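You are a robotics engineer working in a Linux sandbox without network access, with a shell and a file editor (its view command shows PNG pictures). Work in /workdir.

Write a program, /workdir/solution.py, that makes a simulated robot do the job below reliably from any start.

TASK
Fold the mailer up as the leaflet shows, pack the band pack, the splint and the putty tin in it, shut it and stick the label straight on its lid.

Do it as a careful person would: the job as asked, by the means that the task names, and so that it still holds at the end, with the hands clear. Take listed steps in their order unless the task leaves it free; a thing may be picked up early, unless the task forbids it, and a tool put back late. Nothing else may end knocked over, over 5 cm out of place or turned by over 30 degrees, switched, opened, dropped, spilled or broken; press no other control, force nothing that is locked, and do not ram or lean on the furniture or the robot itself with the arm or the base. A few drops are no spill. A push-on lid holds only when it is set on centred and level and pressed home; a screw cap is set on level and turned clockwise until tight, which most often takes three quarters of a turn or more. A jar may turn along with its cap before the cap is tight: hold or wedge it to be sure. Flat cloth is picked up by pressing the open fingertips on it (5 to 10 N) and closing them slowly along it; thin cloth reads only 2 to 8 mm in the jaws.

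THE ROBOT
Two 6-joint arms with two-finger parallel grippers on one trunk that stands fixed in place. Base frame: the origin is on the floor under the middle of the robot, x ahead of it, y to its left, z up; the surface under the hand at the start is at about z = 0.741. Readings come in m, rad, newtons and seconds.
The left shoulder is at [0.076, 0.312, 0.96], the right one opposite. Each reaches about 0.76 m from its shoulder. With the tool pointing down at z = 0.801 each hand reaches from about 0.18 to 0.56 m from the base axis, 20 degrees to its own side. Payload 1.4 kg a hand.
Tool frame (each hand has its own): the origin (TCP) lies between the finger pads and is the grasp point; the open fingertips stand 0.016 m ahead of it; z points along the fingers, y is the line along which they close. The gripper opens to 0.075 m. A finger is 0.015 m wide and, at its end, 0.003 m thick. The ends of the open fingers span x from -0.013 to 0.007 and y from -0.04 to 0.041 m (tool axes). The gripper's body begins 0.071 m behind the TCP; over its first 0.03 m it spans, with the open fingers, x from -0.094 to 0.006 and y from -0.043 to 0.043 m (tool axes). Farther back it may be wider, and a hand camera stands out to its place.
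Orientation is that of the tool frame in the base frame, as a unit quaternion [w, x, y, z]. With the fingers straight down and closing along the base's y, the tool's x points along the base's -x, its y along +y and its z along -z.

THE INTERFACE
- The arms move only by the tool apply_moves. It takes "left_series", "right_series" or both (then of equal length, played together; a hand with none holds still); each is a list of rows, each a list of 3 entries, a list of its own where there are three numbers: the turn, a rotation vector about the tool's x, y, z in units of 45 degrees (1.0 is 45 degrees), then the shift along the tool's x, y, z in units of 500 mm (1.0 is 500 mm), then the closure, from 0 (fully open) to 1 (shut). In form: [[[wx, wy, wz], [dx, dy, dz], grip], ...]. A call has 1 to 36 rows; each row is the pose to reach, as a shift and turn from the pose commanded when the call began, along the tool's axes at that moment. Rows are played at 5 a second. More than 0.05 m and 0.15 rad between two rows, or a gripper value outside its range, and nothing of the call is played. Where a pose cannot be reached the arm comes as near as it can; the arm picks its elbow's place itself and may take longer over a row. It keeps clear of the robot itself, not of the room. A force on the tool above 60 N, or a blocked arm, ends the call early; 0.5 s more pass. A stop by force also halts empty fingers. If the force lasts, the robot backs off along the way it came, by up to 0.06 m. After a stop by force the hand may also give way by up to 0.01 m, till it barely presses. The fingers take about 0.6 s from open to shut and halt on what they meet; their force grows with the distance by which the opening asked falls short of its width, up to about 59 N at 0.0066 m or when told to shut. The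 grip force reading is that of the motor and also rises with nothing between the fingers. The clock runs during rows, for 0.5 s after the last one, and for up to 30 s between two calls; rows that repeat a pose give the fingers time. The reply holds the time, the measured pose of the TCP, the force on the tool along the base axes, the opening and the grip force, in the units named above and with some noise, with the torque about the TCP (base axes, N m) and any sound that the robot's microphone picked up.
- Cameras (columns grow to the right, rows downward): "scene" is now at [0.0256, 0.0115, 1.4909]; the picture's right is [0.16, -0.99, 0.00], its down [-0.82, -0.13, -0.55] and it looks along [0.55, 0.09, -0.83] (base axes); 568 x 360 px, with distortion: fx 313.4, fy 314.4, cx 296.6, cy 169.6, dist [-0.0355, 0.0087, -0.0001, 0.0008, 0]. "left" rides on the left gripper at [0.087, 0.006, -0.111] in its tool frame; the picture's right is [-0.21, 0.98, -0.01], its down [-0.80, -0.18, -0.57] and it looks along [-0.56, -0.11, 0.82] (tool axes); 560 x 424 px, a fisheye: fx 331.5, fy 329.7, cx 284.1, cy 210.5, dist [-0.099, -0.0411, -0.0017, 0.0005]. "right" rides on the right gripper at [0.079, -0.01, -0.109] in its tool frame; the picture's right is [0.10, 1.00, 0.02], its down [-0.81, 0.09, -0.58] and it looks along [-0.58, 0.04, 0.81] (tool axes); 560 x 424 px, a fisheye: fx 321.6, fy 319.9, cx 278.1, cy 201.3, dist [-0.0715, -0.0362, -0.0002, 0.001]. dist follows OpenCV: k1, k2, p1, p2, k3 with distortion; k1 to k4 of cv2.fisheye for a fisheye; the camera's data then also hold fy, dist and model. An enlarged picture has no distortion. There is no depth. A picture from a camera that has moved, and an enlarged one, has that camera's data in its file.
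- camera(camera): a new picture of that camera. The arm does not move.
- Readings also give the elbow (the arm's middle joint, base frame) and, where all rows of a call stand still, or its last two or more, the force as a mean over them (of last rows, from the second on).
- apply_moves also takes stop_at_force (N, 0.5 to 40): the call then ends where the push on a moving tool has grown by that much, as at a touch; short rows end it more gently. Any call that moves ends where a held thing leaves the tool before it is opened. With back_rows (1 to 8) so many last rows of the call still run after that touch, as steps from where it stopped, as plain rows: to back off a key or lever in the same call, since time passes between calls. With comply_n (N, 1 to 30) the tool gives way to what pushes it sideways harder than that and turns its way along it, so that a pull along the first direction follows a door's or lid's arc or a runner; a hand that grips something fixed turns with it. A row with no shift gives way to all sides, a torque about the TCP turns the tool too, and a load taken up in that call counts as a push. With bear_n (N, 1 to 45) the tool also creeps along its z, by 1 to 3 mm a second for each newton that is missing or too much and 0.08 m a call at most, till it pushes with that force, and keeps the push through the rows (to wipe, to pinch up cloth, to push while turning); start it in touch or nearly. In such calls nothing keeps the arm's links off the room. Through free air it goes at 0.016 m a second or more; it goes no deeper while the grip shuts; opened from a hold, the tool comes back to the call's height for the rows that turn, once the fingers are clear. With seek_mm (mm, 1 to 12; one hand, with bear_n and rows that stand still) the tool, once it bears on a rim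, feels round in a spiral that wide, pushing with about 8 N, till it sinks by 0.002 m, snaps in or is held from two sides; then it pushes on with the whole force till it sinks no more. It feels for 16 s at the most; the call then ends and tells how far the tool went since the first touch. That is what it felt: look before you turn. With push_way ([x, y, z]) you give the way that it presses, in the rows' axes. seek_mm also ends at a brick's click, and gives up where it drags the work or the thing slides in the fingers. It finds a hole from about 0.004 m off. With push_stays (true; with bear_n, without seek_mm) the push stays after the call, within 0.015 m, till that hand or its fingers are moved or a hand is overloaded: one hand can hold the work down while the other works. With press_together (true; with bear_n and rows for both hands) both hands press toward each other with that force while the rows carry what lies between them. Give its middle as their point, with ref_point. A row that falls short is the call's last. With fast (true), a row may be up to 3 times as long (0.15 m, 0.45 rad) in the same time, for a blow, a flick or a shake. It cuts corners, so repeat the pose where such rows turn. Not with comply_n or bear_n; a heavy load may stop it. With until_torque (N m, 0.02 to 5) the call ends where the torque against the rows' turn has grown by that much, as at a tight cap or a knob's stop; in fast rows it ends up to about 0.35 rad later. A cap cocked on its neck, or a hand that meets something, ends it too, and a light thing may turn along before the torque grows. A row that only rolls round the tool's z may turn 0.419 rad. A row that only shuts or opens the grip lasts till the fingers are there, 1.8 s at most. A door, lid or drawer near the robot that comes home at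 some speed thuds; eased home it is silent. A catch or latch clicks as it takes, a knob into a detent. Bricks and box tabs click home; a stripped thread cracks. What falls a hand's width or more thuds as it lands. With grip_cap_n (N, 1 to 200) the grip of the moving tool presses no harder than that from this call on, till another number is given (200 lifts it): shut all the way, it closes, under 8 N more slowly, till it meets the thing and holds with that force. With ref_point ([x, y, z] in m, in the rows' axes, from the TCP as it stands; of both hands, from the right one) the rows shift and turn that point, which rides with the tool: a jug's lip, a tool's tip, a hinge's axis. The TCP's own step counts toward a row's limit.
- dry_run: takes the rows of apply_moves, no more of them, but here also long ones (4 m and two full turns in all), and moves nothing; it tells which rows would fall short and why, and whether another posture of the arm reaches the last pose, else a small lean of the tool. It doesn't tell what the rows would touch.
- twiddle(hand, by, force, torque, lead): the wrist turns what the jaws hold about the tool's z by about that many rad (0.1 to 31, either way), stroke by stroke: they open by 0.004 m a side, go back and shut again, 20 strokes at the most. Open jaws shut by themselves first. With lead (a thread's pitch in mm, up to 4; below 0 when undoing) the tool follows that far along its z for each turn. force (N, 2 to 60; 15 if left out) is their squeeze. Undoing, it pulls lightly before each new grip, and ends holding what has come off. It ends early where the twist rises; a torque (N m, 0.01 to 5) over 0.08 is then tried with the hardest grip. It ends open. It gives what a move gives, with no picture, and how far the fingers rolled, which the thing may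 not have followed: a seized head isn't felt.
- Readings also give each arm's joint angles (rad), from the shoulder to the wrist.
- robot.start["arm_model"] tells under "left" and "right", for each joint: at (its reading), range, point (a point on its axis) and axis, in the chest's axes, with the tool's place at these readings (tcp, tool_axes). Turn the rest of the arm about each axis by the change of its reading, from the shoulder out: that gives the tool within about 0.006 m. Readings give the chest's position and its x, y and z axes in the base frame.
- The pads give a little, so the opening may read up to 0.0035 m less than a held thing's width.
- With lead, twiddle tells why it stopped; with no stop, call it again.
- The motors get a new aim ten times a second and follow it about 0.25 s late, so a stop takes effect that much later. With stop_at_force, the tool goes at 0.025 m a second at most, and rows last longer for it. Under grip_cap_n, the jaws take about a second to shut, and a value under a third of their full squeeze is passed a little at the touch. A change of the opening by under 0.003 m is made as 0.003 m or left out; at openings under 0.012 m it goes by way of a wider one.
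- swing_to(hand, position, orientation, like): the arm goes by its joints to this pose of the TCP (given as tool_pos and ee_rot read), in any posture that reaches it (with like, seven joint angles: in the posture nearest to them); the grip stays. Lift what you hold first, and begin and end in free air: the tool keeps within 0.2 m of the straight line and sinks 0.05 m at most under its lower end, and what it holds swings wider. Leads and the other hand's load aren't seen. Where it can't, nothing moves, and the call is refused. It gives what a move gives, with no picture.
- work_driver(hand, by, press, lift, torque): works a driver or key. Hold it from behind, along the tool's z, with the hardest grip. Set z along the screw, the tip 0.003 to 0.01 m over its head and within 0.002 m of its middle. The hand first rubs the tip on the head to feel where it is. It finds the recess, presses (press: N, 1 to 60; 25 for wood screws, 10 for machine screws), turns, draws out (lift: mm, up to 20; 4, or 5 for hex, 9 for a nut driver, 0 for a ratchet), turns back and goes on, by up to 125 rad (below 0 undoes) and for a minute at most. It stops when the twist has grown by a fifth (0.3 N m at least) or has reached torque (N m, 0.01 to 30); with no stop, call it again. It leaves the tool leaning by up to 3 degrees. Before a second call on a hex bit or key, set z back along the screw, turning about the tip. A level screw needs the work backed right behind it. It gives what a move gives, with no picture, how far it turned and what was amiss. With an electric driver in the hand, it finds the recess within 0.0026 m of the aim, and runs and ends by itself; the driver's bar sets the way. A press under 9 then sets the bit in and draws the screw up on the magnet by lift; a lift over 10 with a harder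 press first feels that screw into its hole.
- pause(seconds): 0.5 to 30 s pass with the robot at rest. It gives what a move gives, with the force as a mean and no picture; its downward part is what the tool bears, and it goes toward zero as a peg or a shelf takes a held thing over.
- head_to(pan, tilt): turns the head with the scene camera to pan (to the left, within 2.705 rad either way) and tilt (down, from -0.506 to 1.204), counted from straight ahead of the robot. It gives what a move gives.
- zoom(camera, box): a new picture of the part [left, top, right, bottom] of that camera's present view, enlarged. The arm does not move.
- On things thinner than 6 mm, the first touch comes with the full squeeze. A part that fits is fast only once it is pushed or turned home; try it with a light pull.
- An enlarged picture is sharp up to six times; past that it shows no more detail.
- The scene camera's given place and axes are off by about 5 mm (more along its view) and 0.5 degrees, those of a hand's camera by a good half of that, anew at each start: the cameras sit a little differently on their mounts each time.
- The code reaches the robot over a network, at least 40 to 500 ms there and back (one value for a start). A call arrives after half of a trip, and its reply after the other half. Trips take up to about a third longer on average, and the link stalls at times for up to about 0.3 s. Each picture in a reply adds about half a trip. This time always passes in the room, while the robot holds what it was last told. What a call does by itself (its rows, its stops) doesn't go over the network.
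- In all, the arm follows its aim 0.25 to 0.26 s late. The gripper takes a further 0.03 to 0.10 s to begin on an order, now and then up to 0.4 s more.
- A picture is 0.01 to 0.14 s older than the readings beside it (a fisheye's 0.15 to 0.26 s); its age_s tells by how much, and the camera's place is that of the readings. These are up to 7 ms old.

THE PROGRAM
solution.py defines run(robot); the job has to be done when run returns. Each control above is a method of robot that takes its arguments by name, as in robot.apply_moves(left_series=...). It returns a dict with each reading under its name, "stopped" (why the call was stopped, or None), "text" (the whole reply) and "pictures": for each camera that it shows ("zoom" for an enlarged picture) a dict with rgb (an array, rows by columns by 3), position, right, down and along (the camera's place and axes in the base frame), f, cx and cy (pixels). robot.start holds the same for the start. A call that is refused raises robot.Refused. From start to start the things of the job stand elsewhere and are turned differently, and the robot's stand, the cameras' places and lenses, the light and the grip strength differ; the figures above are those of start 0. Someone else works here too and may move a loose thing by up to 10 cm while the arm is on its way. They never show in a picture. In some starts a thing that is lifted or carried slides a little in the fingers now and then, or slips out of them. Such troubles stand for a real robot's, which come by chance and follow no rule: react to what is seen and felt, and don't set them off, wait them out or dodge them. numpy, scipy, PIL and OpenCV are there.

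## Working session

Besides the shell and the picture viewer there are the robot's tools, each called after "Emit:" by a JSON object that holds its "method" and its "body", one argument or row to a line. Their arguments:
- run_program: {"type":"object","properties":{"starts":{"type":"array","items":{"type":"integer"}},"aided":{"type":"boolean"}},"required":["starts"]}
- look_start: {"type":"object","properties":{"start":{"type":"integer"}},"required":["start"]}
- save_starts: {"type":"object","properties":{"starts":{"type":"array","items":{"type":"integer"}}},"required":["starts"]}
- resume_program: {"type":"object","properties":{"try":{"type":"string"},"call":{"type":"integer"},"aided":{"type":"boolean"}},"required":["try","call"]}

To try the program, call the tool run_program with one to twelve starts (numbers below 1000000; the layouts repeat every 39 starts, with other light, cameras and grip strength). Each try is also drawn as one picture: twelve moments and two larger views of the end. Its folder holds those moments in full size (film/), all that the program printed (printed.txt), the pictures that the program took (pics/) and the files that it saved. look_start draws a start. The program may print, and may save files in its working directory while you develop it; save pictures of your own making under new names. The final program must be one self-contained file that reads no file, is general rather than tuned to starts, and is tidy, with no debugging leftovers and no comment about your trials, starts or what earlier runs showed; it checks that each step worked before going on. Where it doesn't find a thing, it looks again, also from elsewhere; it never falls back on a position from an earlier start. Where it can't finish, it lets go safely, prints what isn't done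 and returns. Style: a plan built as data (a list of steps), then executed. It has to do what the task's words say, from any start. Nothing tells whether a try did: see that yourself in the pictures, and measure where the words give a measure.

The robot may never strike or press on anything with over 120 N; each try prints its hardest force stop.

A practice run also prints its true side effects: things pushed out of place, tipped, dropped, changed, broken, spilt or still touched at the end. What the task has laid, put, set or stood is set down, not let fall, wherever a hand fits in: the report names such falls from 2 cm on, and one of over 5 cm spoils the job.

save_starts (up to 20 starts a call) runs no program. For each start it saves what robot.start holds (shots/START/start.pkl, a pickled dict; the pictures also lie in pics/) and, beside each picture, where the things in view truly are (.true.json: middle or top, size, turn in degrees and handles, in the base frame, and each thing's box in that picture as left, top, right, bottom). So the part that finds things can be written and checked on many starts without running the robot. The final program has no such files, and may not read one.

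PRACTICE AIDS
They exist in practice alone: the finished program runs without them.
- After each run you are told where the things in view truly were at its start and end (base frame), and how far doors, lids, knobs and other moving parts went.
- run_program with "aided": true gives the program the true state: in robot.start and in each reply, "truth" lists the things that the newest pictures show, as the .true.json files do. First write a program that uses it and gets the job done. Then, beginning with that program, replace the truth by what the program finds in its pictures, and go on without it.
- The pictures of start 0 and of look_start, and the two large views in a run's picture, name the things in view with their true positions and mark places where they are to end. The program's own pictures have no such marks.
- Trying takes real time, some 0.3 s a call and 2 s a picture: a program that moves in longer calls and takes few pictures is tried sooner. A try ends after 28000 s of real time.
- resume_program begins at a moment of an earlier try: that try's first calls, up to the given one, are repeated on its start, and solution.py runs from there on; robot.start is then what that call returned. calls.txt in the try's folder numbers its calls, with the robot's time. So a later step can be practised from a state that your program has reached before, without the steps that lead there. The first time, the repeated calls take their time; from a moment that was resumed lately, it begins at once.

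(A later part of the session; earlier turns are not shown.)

```bash
cd /workdir && ls && wc -l src/*.py exp/*.py && cat b.sh f.sh l.sh && cat src/core.py src/blank.py
```

```text
__pycache__
b.sh
exp
f.sh
l.sh
old
pics
runs
shots
solution.py
src
start0
tmp
tools
   71 src/blank.py
  251 src/core.py
   70 src/fold.py
  371 src/motion.py
  124 src/work.py
   90 exp/dev.py
   37 exp/e1.py
   31 exp/e10.py
   20 exp/e11.py
   15 exp/e12.py
   21 exp/e13.py
   21 exp/e14.py
   20 exp/e2.py
   36 exp/e3.py
   32 exp/e4.py
   19 exp/e5.py
   33 exp/e6.py
   29 exp/e7.py
   17 exp/e8.py
   35 exp/e9.py
    1 exp/stored.py
 1344 total
cd /workdir; cat src/core.py src/blank.py src/motion.py src/work.py src/fold.py exp/stored.py exp/dev.py exp/$1.py > solution.py; python3 -m py_compile solution.py
cd /workdir; sh b.sh $1 && N=9000 python3 tools/fake.py ${2:-12} 2>&1 | grep -E "plan|Trouble|Error|cpu|, in " | cut -c1-330
cd /workdir; d=$(ls -d runs/* | tail -1); cut -c1-${W:-220} $d/log.txt | tail -n ${N:-200}; python3 tools/mont.py tmp/m.jpg ${1:-3} ${2:-1} $(ls $d/pics/*zoom.png | tail -n ${3:-12}) 2>/dev/null
import math
from dataclasses import dataclass, field

import cv2
import numpy as np
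from scipy.optimize import least_squares
from scipy.sparse.csgraph import dijkstra
from scipy.spatial.transform import Rotation

MM = 0.001
DEG = math.pi / 180
EX, EY, EZ = np.eye(3)
HANDS = ("left", "right")
OTHER = {"left": "right", "right": "left"}
SIDE = {"left": -1, "right": 1}


class Trouble(Exception):
    """Something that did not work."""


# ---------------------------------------------------------------- geometry
# Poses are 4 x 4 matrices. Most functions also take stacks of them.

def unit(v):
    v = np.asarray(v, float)
    return v / (np.linalg.norm(v, axis=-1, keepdims=True) + 1e-12)


def rot(vector):
    return Rotation.from_rotvec(np.array(vector, float)).as_matrix()


def rotvec(matrix):
    return Rotation.from_matrix(np.array(matrix)).as_rotvec()


def pose(turn=None, place=(0, 0, 0)):
    turn, place = np.eye(3) if turn is None else turn, np.asarray(place, float)
    T = np.zeros(np.broadcast_shapes(turn.shape[:-2], place.shape[:-1]) + (4, 4))
    T[..., :3, :3], T[..., :3, 3], T[..., 3, 3] = turn, place, 1
    return T


def level(x, y, z, yaw):
    return pose(rot(EZ * yaw), (x, y, z))


def yaw_of(T):
    return math.atan2(T[1, 0], T[0, 0])


def inverse(T):
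    back = np.swapaxes(T[..., :3, :3], -1, -2)
    return pose(back, -(back @ T[..., :3, 3:])[..., 0])


def apply(T, points):
    """Points taken through a pose; a stack of poses gives a stack of point sets."""
    points = np.asarray(points, float)
    shift = T[..., None, :3, 3] if T.ndim > 2 and points.ndim > 1 else T[..., :3, 3]
    return points @ np.swapaxes(T[..., :3, :3], -1, -2) + shift


def axes(z, x):
    """The turn whose z axis is z and whose x axis is as near x as it can be."""
    z = unit(z)
    x = unit(np.asarray(x, float) - z * np.dot(x, z))
    return np.column_stack([x, np.cross(z, x), z])


def about(point, vector):
    """A turn by a rotation vector about a line through a point."""
    R = rot(vector)
    return pose(R, point - R @ np.asarray(point, float))


def blend(A, B, share):
    share = np.asarray(share, float)[..., None]
    turn = rotvec(A[:3, :3].T @ B[:3, :3])
    return pose(A[:3, :3] @ rot(turn * share), A[:3, 3] + (B[:3, 3] - A[:3, 3]) * share)


def gap(A, B):
    """Distance and angle between poses."""
    cosine = (np.sum(A[..., :3, :3] * B[..., :3, :3], axis=(-1, -2)) - 1) / 2
    return np.linalg.norm(A[..., :3, 3] - B[..., :3, 3], axis=-1), np.arccos(np.clip(cosine, -1, 1))


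def wrap(angle, period=2 * math.pi):
    return (angle + period / 2) % period - period / 2


def along_outline(corners, step):
    """Points on a closed outline, and the outline's direction at each."""
    points, ways = [], []
    for a, b in zip(corners, np.roll(corners, -1, 0)):
        count = max(1, round(np.linalg.norm(b - a) / step))
        points.append(a + np.outer((np.arange(count) + 0.5) / count, b - a))
        ways.append(np.tile(unit(b - a), (count, 1)))
    return np.vstack(points), np.vstack(ways)


# ---------------------------------------------------------------- arms
# Joint vectors: base yaw, shoulder, elbow, wrist pitch, wrist yaw, roll, with the same signs for both arms.

ARM_BASE = {"left": np.array([0.06, 0.3, 0.96]), "right": np.array([0.06, -0.3, 0.96])}
LINKS = np.array([[0.02, 0, 0], [0, 0, 0.264], [0.245, 0, 0.06], [0.074, 0, 0], [0, 0, 0], [0.1663, 0, -0.044]])
JOINT_AXES = np.array([EZ, EY, EY, EY, -EZ, EX])
JOINT_SKEWS = np.array([np.cross(np.eye(3), axis) for axis in JOINT_AXES])
FLANGE = np.array([[0.0, 0, 1], [0, 1, 0], [-1, 0, 0]])
JOINT_LOW = np.array([-2.5, -1.535, -1.535, -1.535, -1.535, -2.059])
JOINT_HIGH = np.array([2.5, 2.059, 1.483, 1.535, 1.535, 2.059])
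JOINT_STIFFNESS = np.array([80.0, 80, 80, 10, 10, 10])
JOINT_LAG = np.array([0.003, 0.007, 0.005, 0.005, 0.006, 0.004])
TIP = np.array([-1, 0, 16]) * MM


def reading_from_joints(hand, q):
    s = SIDE[hand]
    return [float(v) for v in (s * q[0], q[1], 0, q[2] + math.pi / 2, q[3], s * q[4] + math.pi / 2, s * q[5])]


def forward(hand, q):
    """The tool's pose, and a point on each joint's axis with that axis."""
    q = np.asarray(q, float)
    R, p = np.broadcast_to(np.eye(3), q.shape[:-1] + (3, 3)), np.broadcast_to(ARM_BASE[hand], q.shape[:-1] + (3,))
    points, lines = [], []
    for j, skew in enumerate(JOINT_SKEWS):
        points.append(p)
        lines.append(R @ JOINT_AXES[j])
        angle = q[..., j, None, None]
        R = R @ (np.eye(3) + np.sin(angle) * skew + (1 - np.cos(angle)) * (skew @ skew))
        p = p + R @ LINKS[j]
    return pose(R @ FLANGE, p), np.stack(points, -2), np.stack(lines, -2)


def joint_room(q):
    return np.minimum(q - JOINT_LOW, JOINT_HIGH - q).min(-1)


def solve_arm(hand, T):
    """Joints for a tool pose, elbow up, and their least distance from a limit (below 0: out of reach)."""
    F = T[..., :3, :3] @ FLANGE.T
    x, y, z = np.moveaxis(T[..., :3, 3] - F @ LINKS[5] - ARM_BASE[hand], -1, 0)
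    yaw = np.arctan2(y, x)
    c, s = np.cos(yaw)[..., None], np.sin(yaw)[..., None]
    ahead, across = c * F[..., 0, :] + s * F[..., 1, :], c * F[..., 1, :] - s * F[..., 0, :]
    side = -np.arcsin(np.clip(across[..., 0], -1, 1))
    pitch = np.arctan2(-F[..., 2, 0], ahead[..., 0])
    roll = np.arctan2(-across[..., 2], across[..., 1])
    r = np.hypot(x, y) - LINKS[0, 0] - LINKS[3, 0] * np.cos(pitch)
    h = z + LINKS[3, 0] * np.sin(pitch)
    upper, fore, span = LINKS[1, 2], math.hypot(LINKS[2, 0], LINKS[2, 2]), np.hypot(r, h)
    bend = np.arccos(np.clip((span ** 2 - upper ** 2 - fore ** 2) / (2 * upper * fore), -1, 1))
    shoulder = np.arctan2(r, h) - np.arctan2(fore * np.sin(bend), upper + fore * np.cos(bend))
    elbow = bend - math.atan2(LINKS[2, 0], LINKS[2, 2])
    q = np.stack([yaw, shoulder, elbow, wrap(pitch - shoulder - elbow), side, roll], -1)
    return q, np.minimum(joint_room(q), 8 * (upper + fore - 0.005 - span))


def pushing(hand, T, force):
    """The pose to ask of the soft joints so that the fingertips, stopped at T, push with this force."""
    q = solve_arm(hand, T)[0]
    _, points, lines = forward(hand, q)
    levers = np.cross(lines, apply(T, TIP)[..., None, :] - points)
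    return forward(hand, q + (levers @ np.asarray(force, float)[..., None])[..., 0] / JOINT_STIFFNESS)[0]


def gravity_torques(hand, q):
    T, points, lines = forward(hand, q)
    middles = np.concatenate([(points[..., 1:4, :] + points[..., 2:5, :]) / 2, points[..., 4:5, :],
                              apply(T, [-0.044, 0, -0.095])[..., None, :]], -2)
    weights = -9.81 * np.triu(np.tile([1.24, 0.85, 0.46, 0.35, 0.6], (6, 1)), -1)
    moments = weights @ middles - weights.sum(1)[:, None] * points
    return lines[..., 0] * moments[..., 1] - lines[..., 1] * moments[..., 0]


# ---------------------------------------------------------------- cameras

class View:
    """A picture with its camera's lens and place."""

    def __init__(self, data):
        self.rgb = np.asarray(data["rgb"])
        u, _, vt = np.linalg.svd(np.column_stack([data["right"], data["down"], data["along"]]))
        self.given = pose(u @ vt, data["position"])
        self.pose = self.given
        self.focal = np.array([data["f"], data.get("fy", data["f"])], float)
        self.centre = np.array([data["cx"], data["cy"]], float)
        self.model = data.get("model")
        self.dist = np.asarray(data.get("dist", np.zeros(5)), float)
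        self.size = np.array(self.rgb.shape[1::-1])

    def project(self, points, place=None):
        T = self.pose if place is None else place
        c = (np.asarray(points, float) - T[:3, 3]) @ T[:3, :3]
        k = self.dist
        if self.model == "fisheye":
            r = np.hypot(c[..., 0], c[..., 1]) + 1e-12
            t = np.minimum(np.arctan2(r, c[..., 2]), 1.25)
            t2 = t * t
            xy = c[..., :2] * (t * (1 + t2 * (k[0] + t2 * (k[1] + t2 * (k[2] + t2 * k[3])))) / r)[..., None]
        else:
            xy = c[..., :2] / np.maximum(c[..., 2:], 1e-3)
            if self.model:
                x, y = xy[..., 0], xy[..., 1]
                r2 = np.minimum(x * x + y * y, 3.0)
                g = 1 + r2 * (k[0] + r2 * (k[1] + r2 * k[4]))
                xy = np.stack([x * g + 2 * k[2] * x * y + k[3] * (r2 + 2 * x * x),
                               y * g + 2 * k[3] * x * y + k[2] * (r2 + 2 * y * y)], -1)
        return xy * self.focal + self.centre

    def rays(self, pixels):
        xy = (np.asarray(pixels, float) - self.centre) / self.focal
        k = self.dist
        if self.model == "fisheye":
            d = np.linalg.norm(xy, axis=-1, keepdims=True) + 1e-12
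            t = np.linspace(0, 1.2, 240)
            t = np.interp(d, t * (1 + k[0] * t ** 2 + k[1] * t ** 4 + k[2] * t ** 6 + k[3] * t ** 8), t)
            c = np.concatenate([xy / d * np.sin(t), np.cos(t)], -1)
        else:
            if self.model:
                xy = cv2.undistortPoints(xy.reshape(-1, 1, 2), np.eye(3), k).reshape(xy.shape)
            c = np.concatenate([xy, np.ones_like(xy[..., :1])], -1)
            c /= np.linalg.norm(c, axis=-1, keepdims=True)
        return c @ self.pose[:3, :3].T

    def on_plane(self, pixels, height):
        d, o = self.rays(pixels), self.pose[:3, 3]
        return o + d * ((height - o[2]) / np.minimum(d[..., 2:], -1e-3))

    def inside(self, pixels, border=2):
        return np.all((pixels >= border) & (pixels <= self.size - 1 - border), axis=-1)


def sample(image, pixels):
    """Values of an image at a grid of fractional pixels."""
    pixels = np.asarray(pixels, np.float32)
    return cv2.remap(image, pixels[..., 0], pixels[..., 1], cv2.INTER_LINEAR, borderMode=cv2.BORDER_REPLICATE)


def read_pose(reply, hand):
    w, x, y, z = reply[hand + "_ee_rot"]
    return pose(Rotation.from_quat([x, y, z, w]).as_matrix(), reply[hand + "_tool_pos"])


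def quaternion(T):
    x, y, z, w = Rotation.from_matrix(T[:3, :3]).as_quat()
    return [float(w), float(x), float(y), float(z)]


# ---------------------------------------------------------------- the mailer
# Its frame: origin under the middle of its floor, x to its right, y toward its lid, z up.

CARD = 3 * MM


def _both_sides(half):
    return half + [(-x, y) for x, y in reversed(half) if x]


def _panels():
    """name: (parent, point on the crease, axis that folds it up, outline), for the flat blank in mm."""
    ear = [(100, 65), (153.5, 65), (157, 68.5), (157, 106), (132.5, 119.5), (100, 122)]
    panels = {
        "floor": (None, (0, 0), (1, 0), _both_sides([(103.2, -61.5), (103.2, 61.5)])),
        "front": ("floor", (0, -61.5), (-1, 0),
                  _both_sides([(0, -114), (7.5, -117), (10.5, -124.5), (100, -124.5), (100, -61.5)])),
        "back": ("floor", (0, 61.5), (1, 0), _both_sides([(100, 61.5), (100, 124.5)])),
        "lid": ("back", (0, 124.5), (1, 0), _both_sides([(92.2, 124.5), (92.2, 244)])),
        "tuck": ("lid", (0, 244), (1, 0),
                 _both_sides([(87.3, 244), (87.3, 278), (84.5, 289), (76.5, 297), (65.5, 300)])),
    }
    side = {
        "front ear": ("front", 100, [(x, -y) for x, y in reversed(ear)]),
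        "back ear": ("back", 100, ear),
        "outer": ("floor", 103.2, [(103.2, -61.5), (166.4, -62.3), (166.4, 62.3), (103.2, 61.5)]),
        "top": ("outer", 166.4, [(166.4, -58), (173.1, -58), (173.1, 58), (166.4, 58)]),
        "inner": ("top", 173.1, [(173.1, -58), (233.7, -55.5), (233.7, 55.5), (173.1, 58)]),
        "wing": ("lid", 92.2, [(92.2, 126.5), (99, 127), (110, 131.5), (128, 148), (145.7, 176.5),
                               (145.7, 217.5), (92.2, 236.5)]),
    }
    for hand, s in (("left", -1), ("right", 1)):
        for name, (parent, crease, outline) in side.items():
            panels[f"{hand} {name}"] = (f"{hand} {parent}" if parent in side else parent, (s * crease, 0),
                                        (0, -s), [(s * x, y) for x, y in outline[::s]])
    return {name: (parent, np.array([*point, 1.5]) * MM, np.array([*axis, 0.0]),
                   np.array([(x, y, 1.5) for x, y in outline]) * MM)
            for name, (parent, point, axis, outline) in panels.items()}


PANELS = _panels()


def folded(angles):
    """For each panel, the motion that takes it from the flat blank to where these creases (degrees) put it."""
    places = {None: np.eye(4)}
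    for name, (parent, point, axis, _) in PANELS.items():
        angle = angles.get(name, 0.0)
        places[name] = places[parent] @ about(point, axis * angle * DEG) if angle else places[parent]
    return places



def _cover(outline):
    """Points spread over a panel."""
    low, high = outline.min(0), outline.max(0)
    grid = [(x, y, low[2]) for x in np.arange(low[0] + 0.012, high[0], 0.016)
            for y in np.arange(low[1] + 0.012, high[1], 0.016)
            if cv2.pointPolygonTest(outline[:, :2].astype(np.float32), (x, y), True) > 0.005]
    return np.vstack([outline, along_outline(outline, 0.01)[0], np.reshape(grid, (-1, 3))])


PANEL_POINTS = {name: _cover(panel[3]) for name, panel in PANELS.items()}


def raised_points(angles, without=()):
    """Points of the panels that stand off the table."""
    places = folded(angles)
    points = np.vstack([apply(places[name], PANEL_POINTS[name]) for name in PANELS if name not in without])
    return points[points[:, 2] > 5 * MM]
```

```bash
cd /workdir && cat src/motion.py
```

```text
# ---------------------------------------------------------------- keeping clear

FULL_OPENING = 75 * MM


def arm_balls(hand, q):
    """Balls that cover an arm from its upper arm to its wrist: centres and radii."""
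    _, points, lines = forward(hand, q)
    shoulder, elbow, knuckle, wrist = (points[..., j, :] for j in (1, 2, 3, 4))
    crook = elbow + 0.055 * unit(np.cross(knuckle - elbow, lines[..., 2, :]))
    centres = [wrist, wrist - 0.045 * lines[..., 4, :], knuckle]
    centres += [knuckle + (crook - knuckle) * s for s in (0.25, 0.5, 0.75, 1)] + [elbow, (shoulder + 2 * elbow) / 3]
    return np.stack(centres, -2), np.array([40, 45, 48, 42, 42, 45, 50, 58, 52]) * MM


def gripper_balls(T, closure):
    half = (1 - closure) * FULL_OPENING / 2 / MM
    balls = [(-44, 0, -115, 40), (86, 0, -122, 20), (50, 0, -122, 12), (15, 0, -122, 12)]
    for s in (-1, 1):
        balls += [(x, s * max(20, half + 10), -70, 33) for x in (-15, -72)]
        balls += [(-20, s * half, -32, 28), (-3, s * half, 2, 14)]
    balls = np.array(balls) * MM
    return apply(T, balls[:, :3]), balls[:, 3]


def whole_arm(hand, T, closure):
    """Balls for an arm and its gripper at one or more poses, in one list."""
    T = np.reshape(T, (-1, 4, 4))
    (a, ra), (b, rb) = arm_balls(hand, solve_arm(hand, T)[0]), gripper_balls(T, closure)
    return np.concatenate([a, b], 1).reshape(-1, 3), np.tile(np.concatenate([ra, rb]), len(T))


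def from_gripper(x, y, z, closure):
    """Roughly how far points in the tool's frame are from the gripper, all in mm."""
    half = (1 - closure) * FULL_OPENING / 2 / MM
    out, ahead, wide = np.abs(y) - half, z - 16, np.abs(x + 44) - 51
    finger = np.maximum.reduce([-out, out - 27, 0.94 * (out - 2.5) + 0.35 * ahead, wide, ahead, -66 - z,
                                0.79 * ahead - 0.61 * (x + 7)])
    plate = np.maximum.reduce([wide, np.abs(y) - 43, np.abs(z + 76) - 14])
    motor = np.maximum(np.sqrt((x + 47) ** 2 + y ** 2) - 34, np.abs(z + 120) - 35)
    camera = np.sqrt((x - np.clip(x, -20, 86)) ** 2 + y ** 2 + (z + 122) ** 2) - np.clip(x / 4, 8, 20)
    return np.minimum.reduce([finger, plate, motor, camera]), np.sqrt(x ** 2 + out ** 2 + ahead ** 2)


def nearest(centres, radii, points, reach=0.0):
    """For each set of balls, its least distance from points (or from balls with the radii in reach)."""
    flat, points = centres.reshape(-1, 3).astype(np.float32), points.astype(np.float32)
    squares = (flat ** 2).sum(1)[:, None] - 2 * flat @ points.T + (points ** 2).sum(1)
    least = (np.sqrt(np.maximum(squares, 0)) - np.float32(reach)).min(1)
    return (least.reshape(centres.shape[:2]) - radii).min(1)


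class Room:
    """What one arm has to keep clear of: the table, points of things, the other arm and the robot's trunk."""

    def __init__(self, hand, table, points, other):
        self.hand, self.table, self.points, self.other = hand, table, points, other

    def clearance(self, T, closure, touching=False):
        """The least gap at each pose. A touching tool is forgiven what is close to its fingertips."""
        q, _ = solve_arm(self.hand, T)
        (arm, arm_radii), (tool, tool_radii) = arm_balls(self.hand, q), gripper_balls(T, closure)
        half = (1 - closure) * FULL_OPENING / 2 / MM
        corners = [(x, s * y, z) for x in (7, -95) for s in (-1, 1) for y, z in ((half + 27, -50), (43, -66))]
        corners += [(104, 0, -118), (90, 0, -104)] + ([] if touching else [(0, -half, 17), (0, half, 17)])
        gaps = np.minimum(apply(T, np.array(corners) * MM)[..., 2].min(1), (arm[..., 2] - arm_radii).min(1))
        gaps -= self.table + CARD
        for centre, limit in ((apply(T, [-0.044, 0, -0.085]), 0.232), (arm[:, 0], 0.188), (tool[:, 1], 0.16)):
            gaps = np.minimum(gaps, np.maximum(centre[:, 0] - limit, centre[:, 2] - 0.79 - limit))
        gaps = np.minimum(gaps, nearest(np.concatenate([arm, tool], 1), np.concatenate([arm_radii, tool_radii]),
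                                        *self.other))
        left = np.flatnonzero(gaps > -0.02) if len(self.points) else []
        for first in range(0, len(left), 100):
            some = left[first:first + 100]
            back = inverse(T[some]).astype(np.float32) / np.float32(MM)
            x, y, z = np.moveaxis(back[:, :3, :3] @ self.points.T.astype(np.float32) + back[:, :3, 3:], 1, 0)
            away, from_tips = from_gripper(x, y, z, closure)
            if touching:
                away += np.maximum(0, 16 - 0.3 * from_tips)
            gaps[some] = np.minimum.reduce([gaps[some], away.min(1) * MM,
                                            nearest(arm[some, :6], arm_radii[:6], self.points)])
        return gaps

    def route(self, start, goal, closure, random):
        """Joint vectors of a free way between two poses."""
        ends = np.array([start, goal])
        end_joints, end_gaps = solve_arm(self.hand, ends)[0], self.clearance(ends, closure)
        weights = np.array([0.4, 0.4, 0.3, 0.2, 0.2, 0.12])

        def free(a, b):
            q = np.linspace(a, b, 3 + int(np.linalg.norm((b - a) * weights) / 0.012))
            off_ends = np.linalg.norm((q[:, None] - end_joints) * weights, axis=2)
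            wanted = np.minimum(0.015, (end_gaps - 0.002 + 0.08 * off_ends).min(1))
            return np.all(self.clearance(forward(self.hand, q)[0], closure) >= wanted)

        if free(*end_joints):
            return end_joints
        for count, spread in ((60, 0.05), (200, 0.09)):
            shares = np.clip(random.uniform(-0.5, 1.5, (count, 1)), 0, 1)
            T = forward(self.hand, end_joints[0] + shares * (end_joints[1] - end_joints[0]))[0]
            T[:, :3, 3] += (random.normal(0, 0.5, (count, 3)) + random.uniform(0, 2.5, (count, 1)) * EZ
                            - random.uniform(0, 1.5, (count, 1)) * T[:, :3, 2]) * spread
            T[:, :3, :3] = T[:, :3, :3] @ rot(random.normal(0, 2 * spread, (count, 3)))
            q, room = solve_arm(self.hand, T)
            nodes = np.vstack([end_joints, q[(room > 0.05) & (self.clearance(T, closure) > 0.016)]])
            lengths = np.linalg.norm((nodes[:, None] - nodes) * weights, axis=2) + 0.01
            lengths[0, 1] = lengths[1, 0] = 0
            tried = set()
            for _ in range(150):
                before = dijkstra(lengths, indices=1, return_predecessors=True)[1]
                if before[0] < 0:
                    break
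                way = [0]
                while way[-1] != 1:
                    way.append(before[way[-1]])
                for a, b in zip(way, way[1:]):
                    if (a, b) not in tried and not free(nodes[a], nodes[b]):
                        lengths[a, b] = lengths[b, a] = 0
                        for node in {a, b} - {0, 1}:
                            lengths[node] *= 1.15
                            lengths[:, node] *= 1.15
                        break
                    tried.add((a, b))
                else:
                    return nodes[way]
        raise Trouble(f"the {self.hand} hand has no free way")


def _turns():
    """Tool orientations spread over all that point down or sideways."""
    turns = []
    for tilt, count in ((0, 1), (12, 8), (24, 12), (35, 16), (45, 24), (54, 24), (66, 24), (78, 24), (90, 24)):
        for lean in np.arange(count) * 2 * math.pi / count:
            tip_over = rot(tilt * DEG * np.array([math.cos(lean), math.sin(lean), 0]))
            turns += [tip_over @ rot(EZ * heading * DEG) @ axes(-EZ, EX) for heading in range(0, 360, 15)]
    return np.array(turns)


TURNS = _turns()


@dataclass
class Stop:
    """A station of a stroke: the tool poses that would do there, in the work's frame, and what each costs."""

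    poses: np.ndarray
    costs: np.ndarray
    angles: dict = field(default_factory=dict)  # the mailer's creases by then
    force: tuple = (0, 0, 0)  # to push with
    without: tuple = ()  # what may be brushed
    closure: float = 1.0
    speed: float = 0.07  # of the way to it
    grasps: np.ndarray = None  # for each pose, the tool's turn on what it holds


def closure_for(opening):
    return 1 - opening * MM / FULL_OPENING


def touch(point, normal=None, like=None, finger=None, turns=TURNS, **more):
    """A stop with the fingertips at a point (mm), lying on a surface with this normal.

    like gives each orientation a cost. Of open fingers, the one that lies toward finger is meant.
    """
    costs = like(turns) if like else np.zeros(len(turns))
    turns, costs = turns[np.isfinite(costs)], costs[np.isfinite(costs)]
    place, thickness = np.asarray(point) * MM - turns @ TIP, 2.5 * MM
    if finger is not None:
        thickness /= 2
        half = (1 - more["closure"]) * FULL_OPENING / 2 + thickness
        place -= turns[:, :, 1] * (half * np.sign(turns[:, :, 1] @ finger))[:, None]
    if normal is not None:
        place += np.outer(np.abs(normal @ turns) @ [8 * MM, thickness, 0], normal)
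    return Stop(pose(turns, place), costs, **more)


def near(axis, way, degrees, either=False):
    """A liking for orientations with a tool axis (0, 1, 2) along a way, or either way; none beyond so many degrees."""
    def cost(turns):
        cosine = turns[:, :, axis] @ unit(way)
        off = np.arccos(np.clip(np.abs(cosine) if either else cosine, -1, 1)) / (degrees * DEG)
        return np.where(off < 1, off ** 2, np.inf)
    return cost


def both(*likings):
    return lambda turns: sum(liking(turns) for liking in likings)


def plan_stroke(frame, stops, rooms):
    """A pose for each stop, such that the arm stays in reach, keeps clear and turns little; with their cost."""
    trail, total, last, last_grasps = [], None, None, None
    for stop, room in zip(stops, rooms):
        T = frame @ stop.poses
        q, reach = solve_arm(room.hand, T)
        cost = stop.costs + 0.1 * q[:, 4] ** 4
        if np.any(stop.force):
            pushed = pushing(room.hand, T, frame[:3, :3] @ stop.force)
            reach = np.minimum(reach, solve_arm(room.hand, pushed)[1])
            cost += (gap(T, pushed)[0] / 0.12) ** 2
        cost += np.where(reach > 0.04, (np.maximum(0, 0.3 - reach) / 0.2) ** 2, np.inf)
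        kept = np.flatnonzero(np.isfinite(cost))
        before = np.zeros(len(kept), int)
        if last is not None and len(kept):
            cosine = (T[kept, :3, :3].reshape(-1, 9) @ last.reshape(-1, 9).T - 1) / 2
            ways = np.where(cosine > math.cos(42 * DEG), 8 * (1 - cosine) + total, np.inf)
            if stop.grasps is not None and last_grasps is not None:
                ways += np.abs(stop.grasps[kept, None] - last_grasps) * (1e3 if stop.closure == 1 else 1)
            cost[kept] += ways.min(1)
            before, kept = ways.argmin(1)[np.isfinite(cost[kept])], kept[np.isfinite(cost[kept])]
        gaps = room.clearance(T[kept], stop.closure, touching=True) if len(kept) else np.zeros(0)
        cost = cost[kept] + (np.maximum(0, 0.014 - gaps) / 0.006) ** 2
        best = [k for k in np.argsort(cost)[:500] if gaps[k] > 0]
        if not best:
            lack = "no room" if len(kept) else "no reach"
            raise Trouble(f"the {room.hand} hand has {lack} at stop {len(trail)} of its stroke")
        total, chosen = cost[best], kept[best]
        last, last_grasps = T[chosen, :3, :3], None if stop.grasps is None else stop.grasps[chosen]
        trail.append((T[chosen], before[best]))
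    poses, k = [], 0
    for T, before in reversed(trail):
        poses.append(T[k])
        k = before[k]
    return np.array(poses[::-1]), float(total[0])


# ---------------------------------------------------------------- moving

class Arm:
    """One arm: what it was told, what it reads, and how its true pose differs from the read one."""

    # wrist zeros, turn and shift of the base, sag of four joints, play of two, turn and shift of the camera
    USUAL = np.array([0] * 9 + [0.0005, 0.0002, 0.0005, 0.0003, 0.0025, 0.0015] + [0] * 6, float)
    SPREAD = np.array([0.04] * 3 + [0.008] * 3 + [0.007] * 3 + [0.0003, 0.0003, 0.002, 0.001, 0.0015, 0.001]
                      + [0.005] * 3 + [0.003] * 3)

    def __init__(self, hand, start):
        self.hand = hand
        self.errors = self.USUAL.copy()
        self.update(start)
        self.closure = float(np.clip(1 - self.opening / FULL_OPENING, 0, 1))
        self.told = self.sent = self.read
        self.trend = np.zeros(6)
        self.mount = inverse(self.read) @ View(start["pictures"][hand]).given

    def update(self, reply):
        self.read = read_pose(reply, self.hand)
        self.opening = reply[self.hand + "_opening"]
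        self.force = np.array(reply[self.hand + "_contact_force"])

    def send(self, read):
        """The pose to send for a wanted reading: each joint is led by as much as its friction holds it back."""
        before, q = solve_arm(self.hand, np.array([self.told, read]))[0]
        self.trend = np.clip(self.trend + (q - before) / 0.004, -1, 1)
        self.told, self.sent = read, forward(self.hand, q + JOINT_LAG * self.trend)[0]
        return self.sent

    @staticmethod
    def _bend(torques, errors):
        bend = np.zeros_like(torques)
        bend[..., 3:] += errors[:3]
        bend[..., 1:5] += errors[9:13] * torques[..., 1:5]
        bend[..., 3:5] += errors[13:15] * np.tanh(torques[..., 3:5] / 0.1)
        return bend

    def _base(self, errors):
        return pose(None, errors[6:9]) @ about(ARM_BASE[self.hand], errors[3:6])

    def true_at(self, q, torques, errors):
        return self._base(errors) @ forward(self.hand, q + self._bend(torques, errors))[0]

    def to_true(self, read):
        q = solve_arm(self.hand, read)[0]
        return self.true_at(q, gravity_torques(self.hand, q), self.errors)

    def to_read(self, true):
        q = solve_arm(self.hand, inverse(self._base(self.errors)) @ true)[0]
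        q = q - self._bend(gravity_torques(self.hand, q), self.errors)
        return forward(self.hand, np.clip(q, JOINT_LOW + 0.02, JOINT_HIGH - 0.02))[0]

    def camera_mount(self, errors=None):
        errors = self.errors if errors is None else errors
        return self.mount @ pose(rot(errors[15:18]), errors[18:21])

    @property
    def at(self):
        return self.to_true(self.read)

    @property
    def aim(self):
        return self.to_true(self.told)


class Rig:
    """The robot, moved by true poses of its tools."""

    def __init__(self, robot):
        self.robot = robot
        self.arms = {hand: Arm(hand, robot.start) for hand in HANDS}
        self.reply = robot.start
        self.heard = ""

    def note(self, reply):
        self.reply = reply
        self.heard += reply["text"]
        for arm in self.arms.values():
            arm.update(reply)
        return reply

    def wait(self, seconds=0.5):
        self.note(self.robot.pause(seconds=seconds))

    def swing(self, hand, read):
        """Goes by the joints to a pose as it is read; this also makes the commanded pose known again."""
        self.note(self.robot.swing_to(hand=hand, position=read[:3, 3].tolist(), orientation=quaternion(read),
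                                      like=reading_from_joints(hand, solve_arm(hand, read)[0])))
        self.arms[hand].told = self.arms[hand].sent = read

    def move(self, paths, speed=0.1, spin=0.5, **options):
        """Plays paths of equal length together: {hand: [pose or (pose, closure), ...]}."""
        rows = {hand: [] for hand in paths}
        last = {hand: (self.arms[hand].told, self.arms[hand].closure) for hand in paths}
        for goals, pace in zip(zip(*paths.values()), np.broadcast_to(speed, len(next(iter(paths.values()))))):
            goals = [goal if isinstance(goal, tuple) else (goal, last[hand][1]) for hand, goal in zip(paths, goals)]
            goals = {hand: (self.arms[hand].to_read(T), closure) for hand, (T, closure) in zip(paths, goals)}
            gaps = np.array([gap(last[hand][0], goals[hand][0]) for hand in paths])
            count = max(1, math.ceil(5 * np.max(gaps / [pace, spin]) - 0.05))
            shares = np.arange(1, count + 1) / count
            for hand in paths:
                (A, a), (B, b) = last[hand], goals[hand]
                rows[hand] += zip(blend(A, B, shares), a + (b - a) * shares)
            last = goals
        return self.play(rows, **options)

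    def follow(self, hand, joints, closure):
        """Goes through joint vectors as briskly as rows allow."""
        q = np.vstack([np.linspace(a, b, 200) for a, b in zip(joints, joints[1:])])
        T = forward(hand, q)[0]
        shifts, turns = gap(T[:-1], T[1:])
        rows = np.cumsum(np.maximum(shifts / 0.035, turns / 0.105))
        count = max(1, math.ceil(rows[-1]))
        chosen = np.searchsorted(rows, rows[-1] * np.arange(1, count + 1) / count - 1e-9) + 1
        return self.play({hand: [(read, closure) for read in self.arms[hand].to_read(T[chosen])]})

    def play(self, rows, **options):
        """Plays rows of read poses and closures; tells whether all were played to the full."""
        total = len(next(iter(rows.values())))
        size = math.ceil(total / math.ceil(total / 36))
        for first in range(0, total, size):
            series = {}
            for hand, steps in rows.items():
                arm, steps = self.arms[hand], steps[first:first + size]
                moves = inverse(arm.sent) @ np.array([arm.send(T) for T, _ in steps])
                series[hand + "_series"] = [[(rotvec(T[:3, :3]) / (45 * DEG)).tolist(), (T[:3, 3] / 0.5).tolist(),
                                             float(np.clip(closure, 0, 1))] for T, (_, closure) in zip(moves, steps)]
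                arm.closure = steps[-1][1]
            reply = self.note(self.robot.apply_moves(**series, **options))
            astray = [hand for hand in rows if reply["stopped"] or f"{hand} hand out of reach" in reply["text"]]
            for hand in astray:
                try:
                    self.swing(hand, self.arms[hand].read)
                except self.robot.Refused:
                    self.arms[hand].told = self.arms[hand].sent = self.arms[hand].read
            if astray:
                return False
        return True

    def grip(self, hand, closure, **options):
        return self.play({hand: [(self.arms[hand].told, closure)] * 2}, **options)
```

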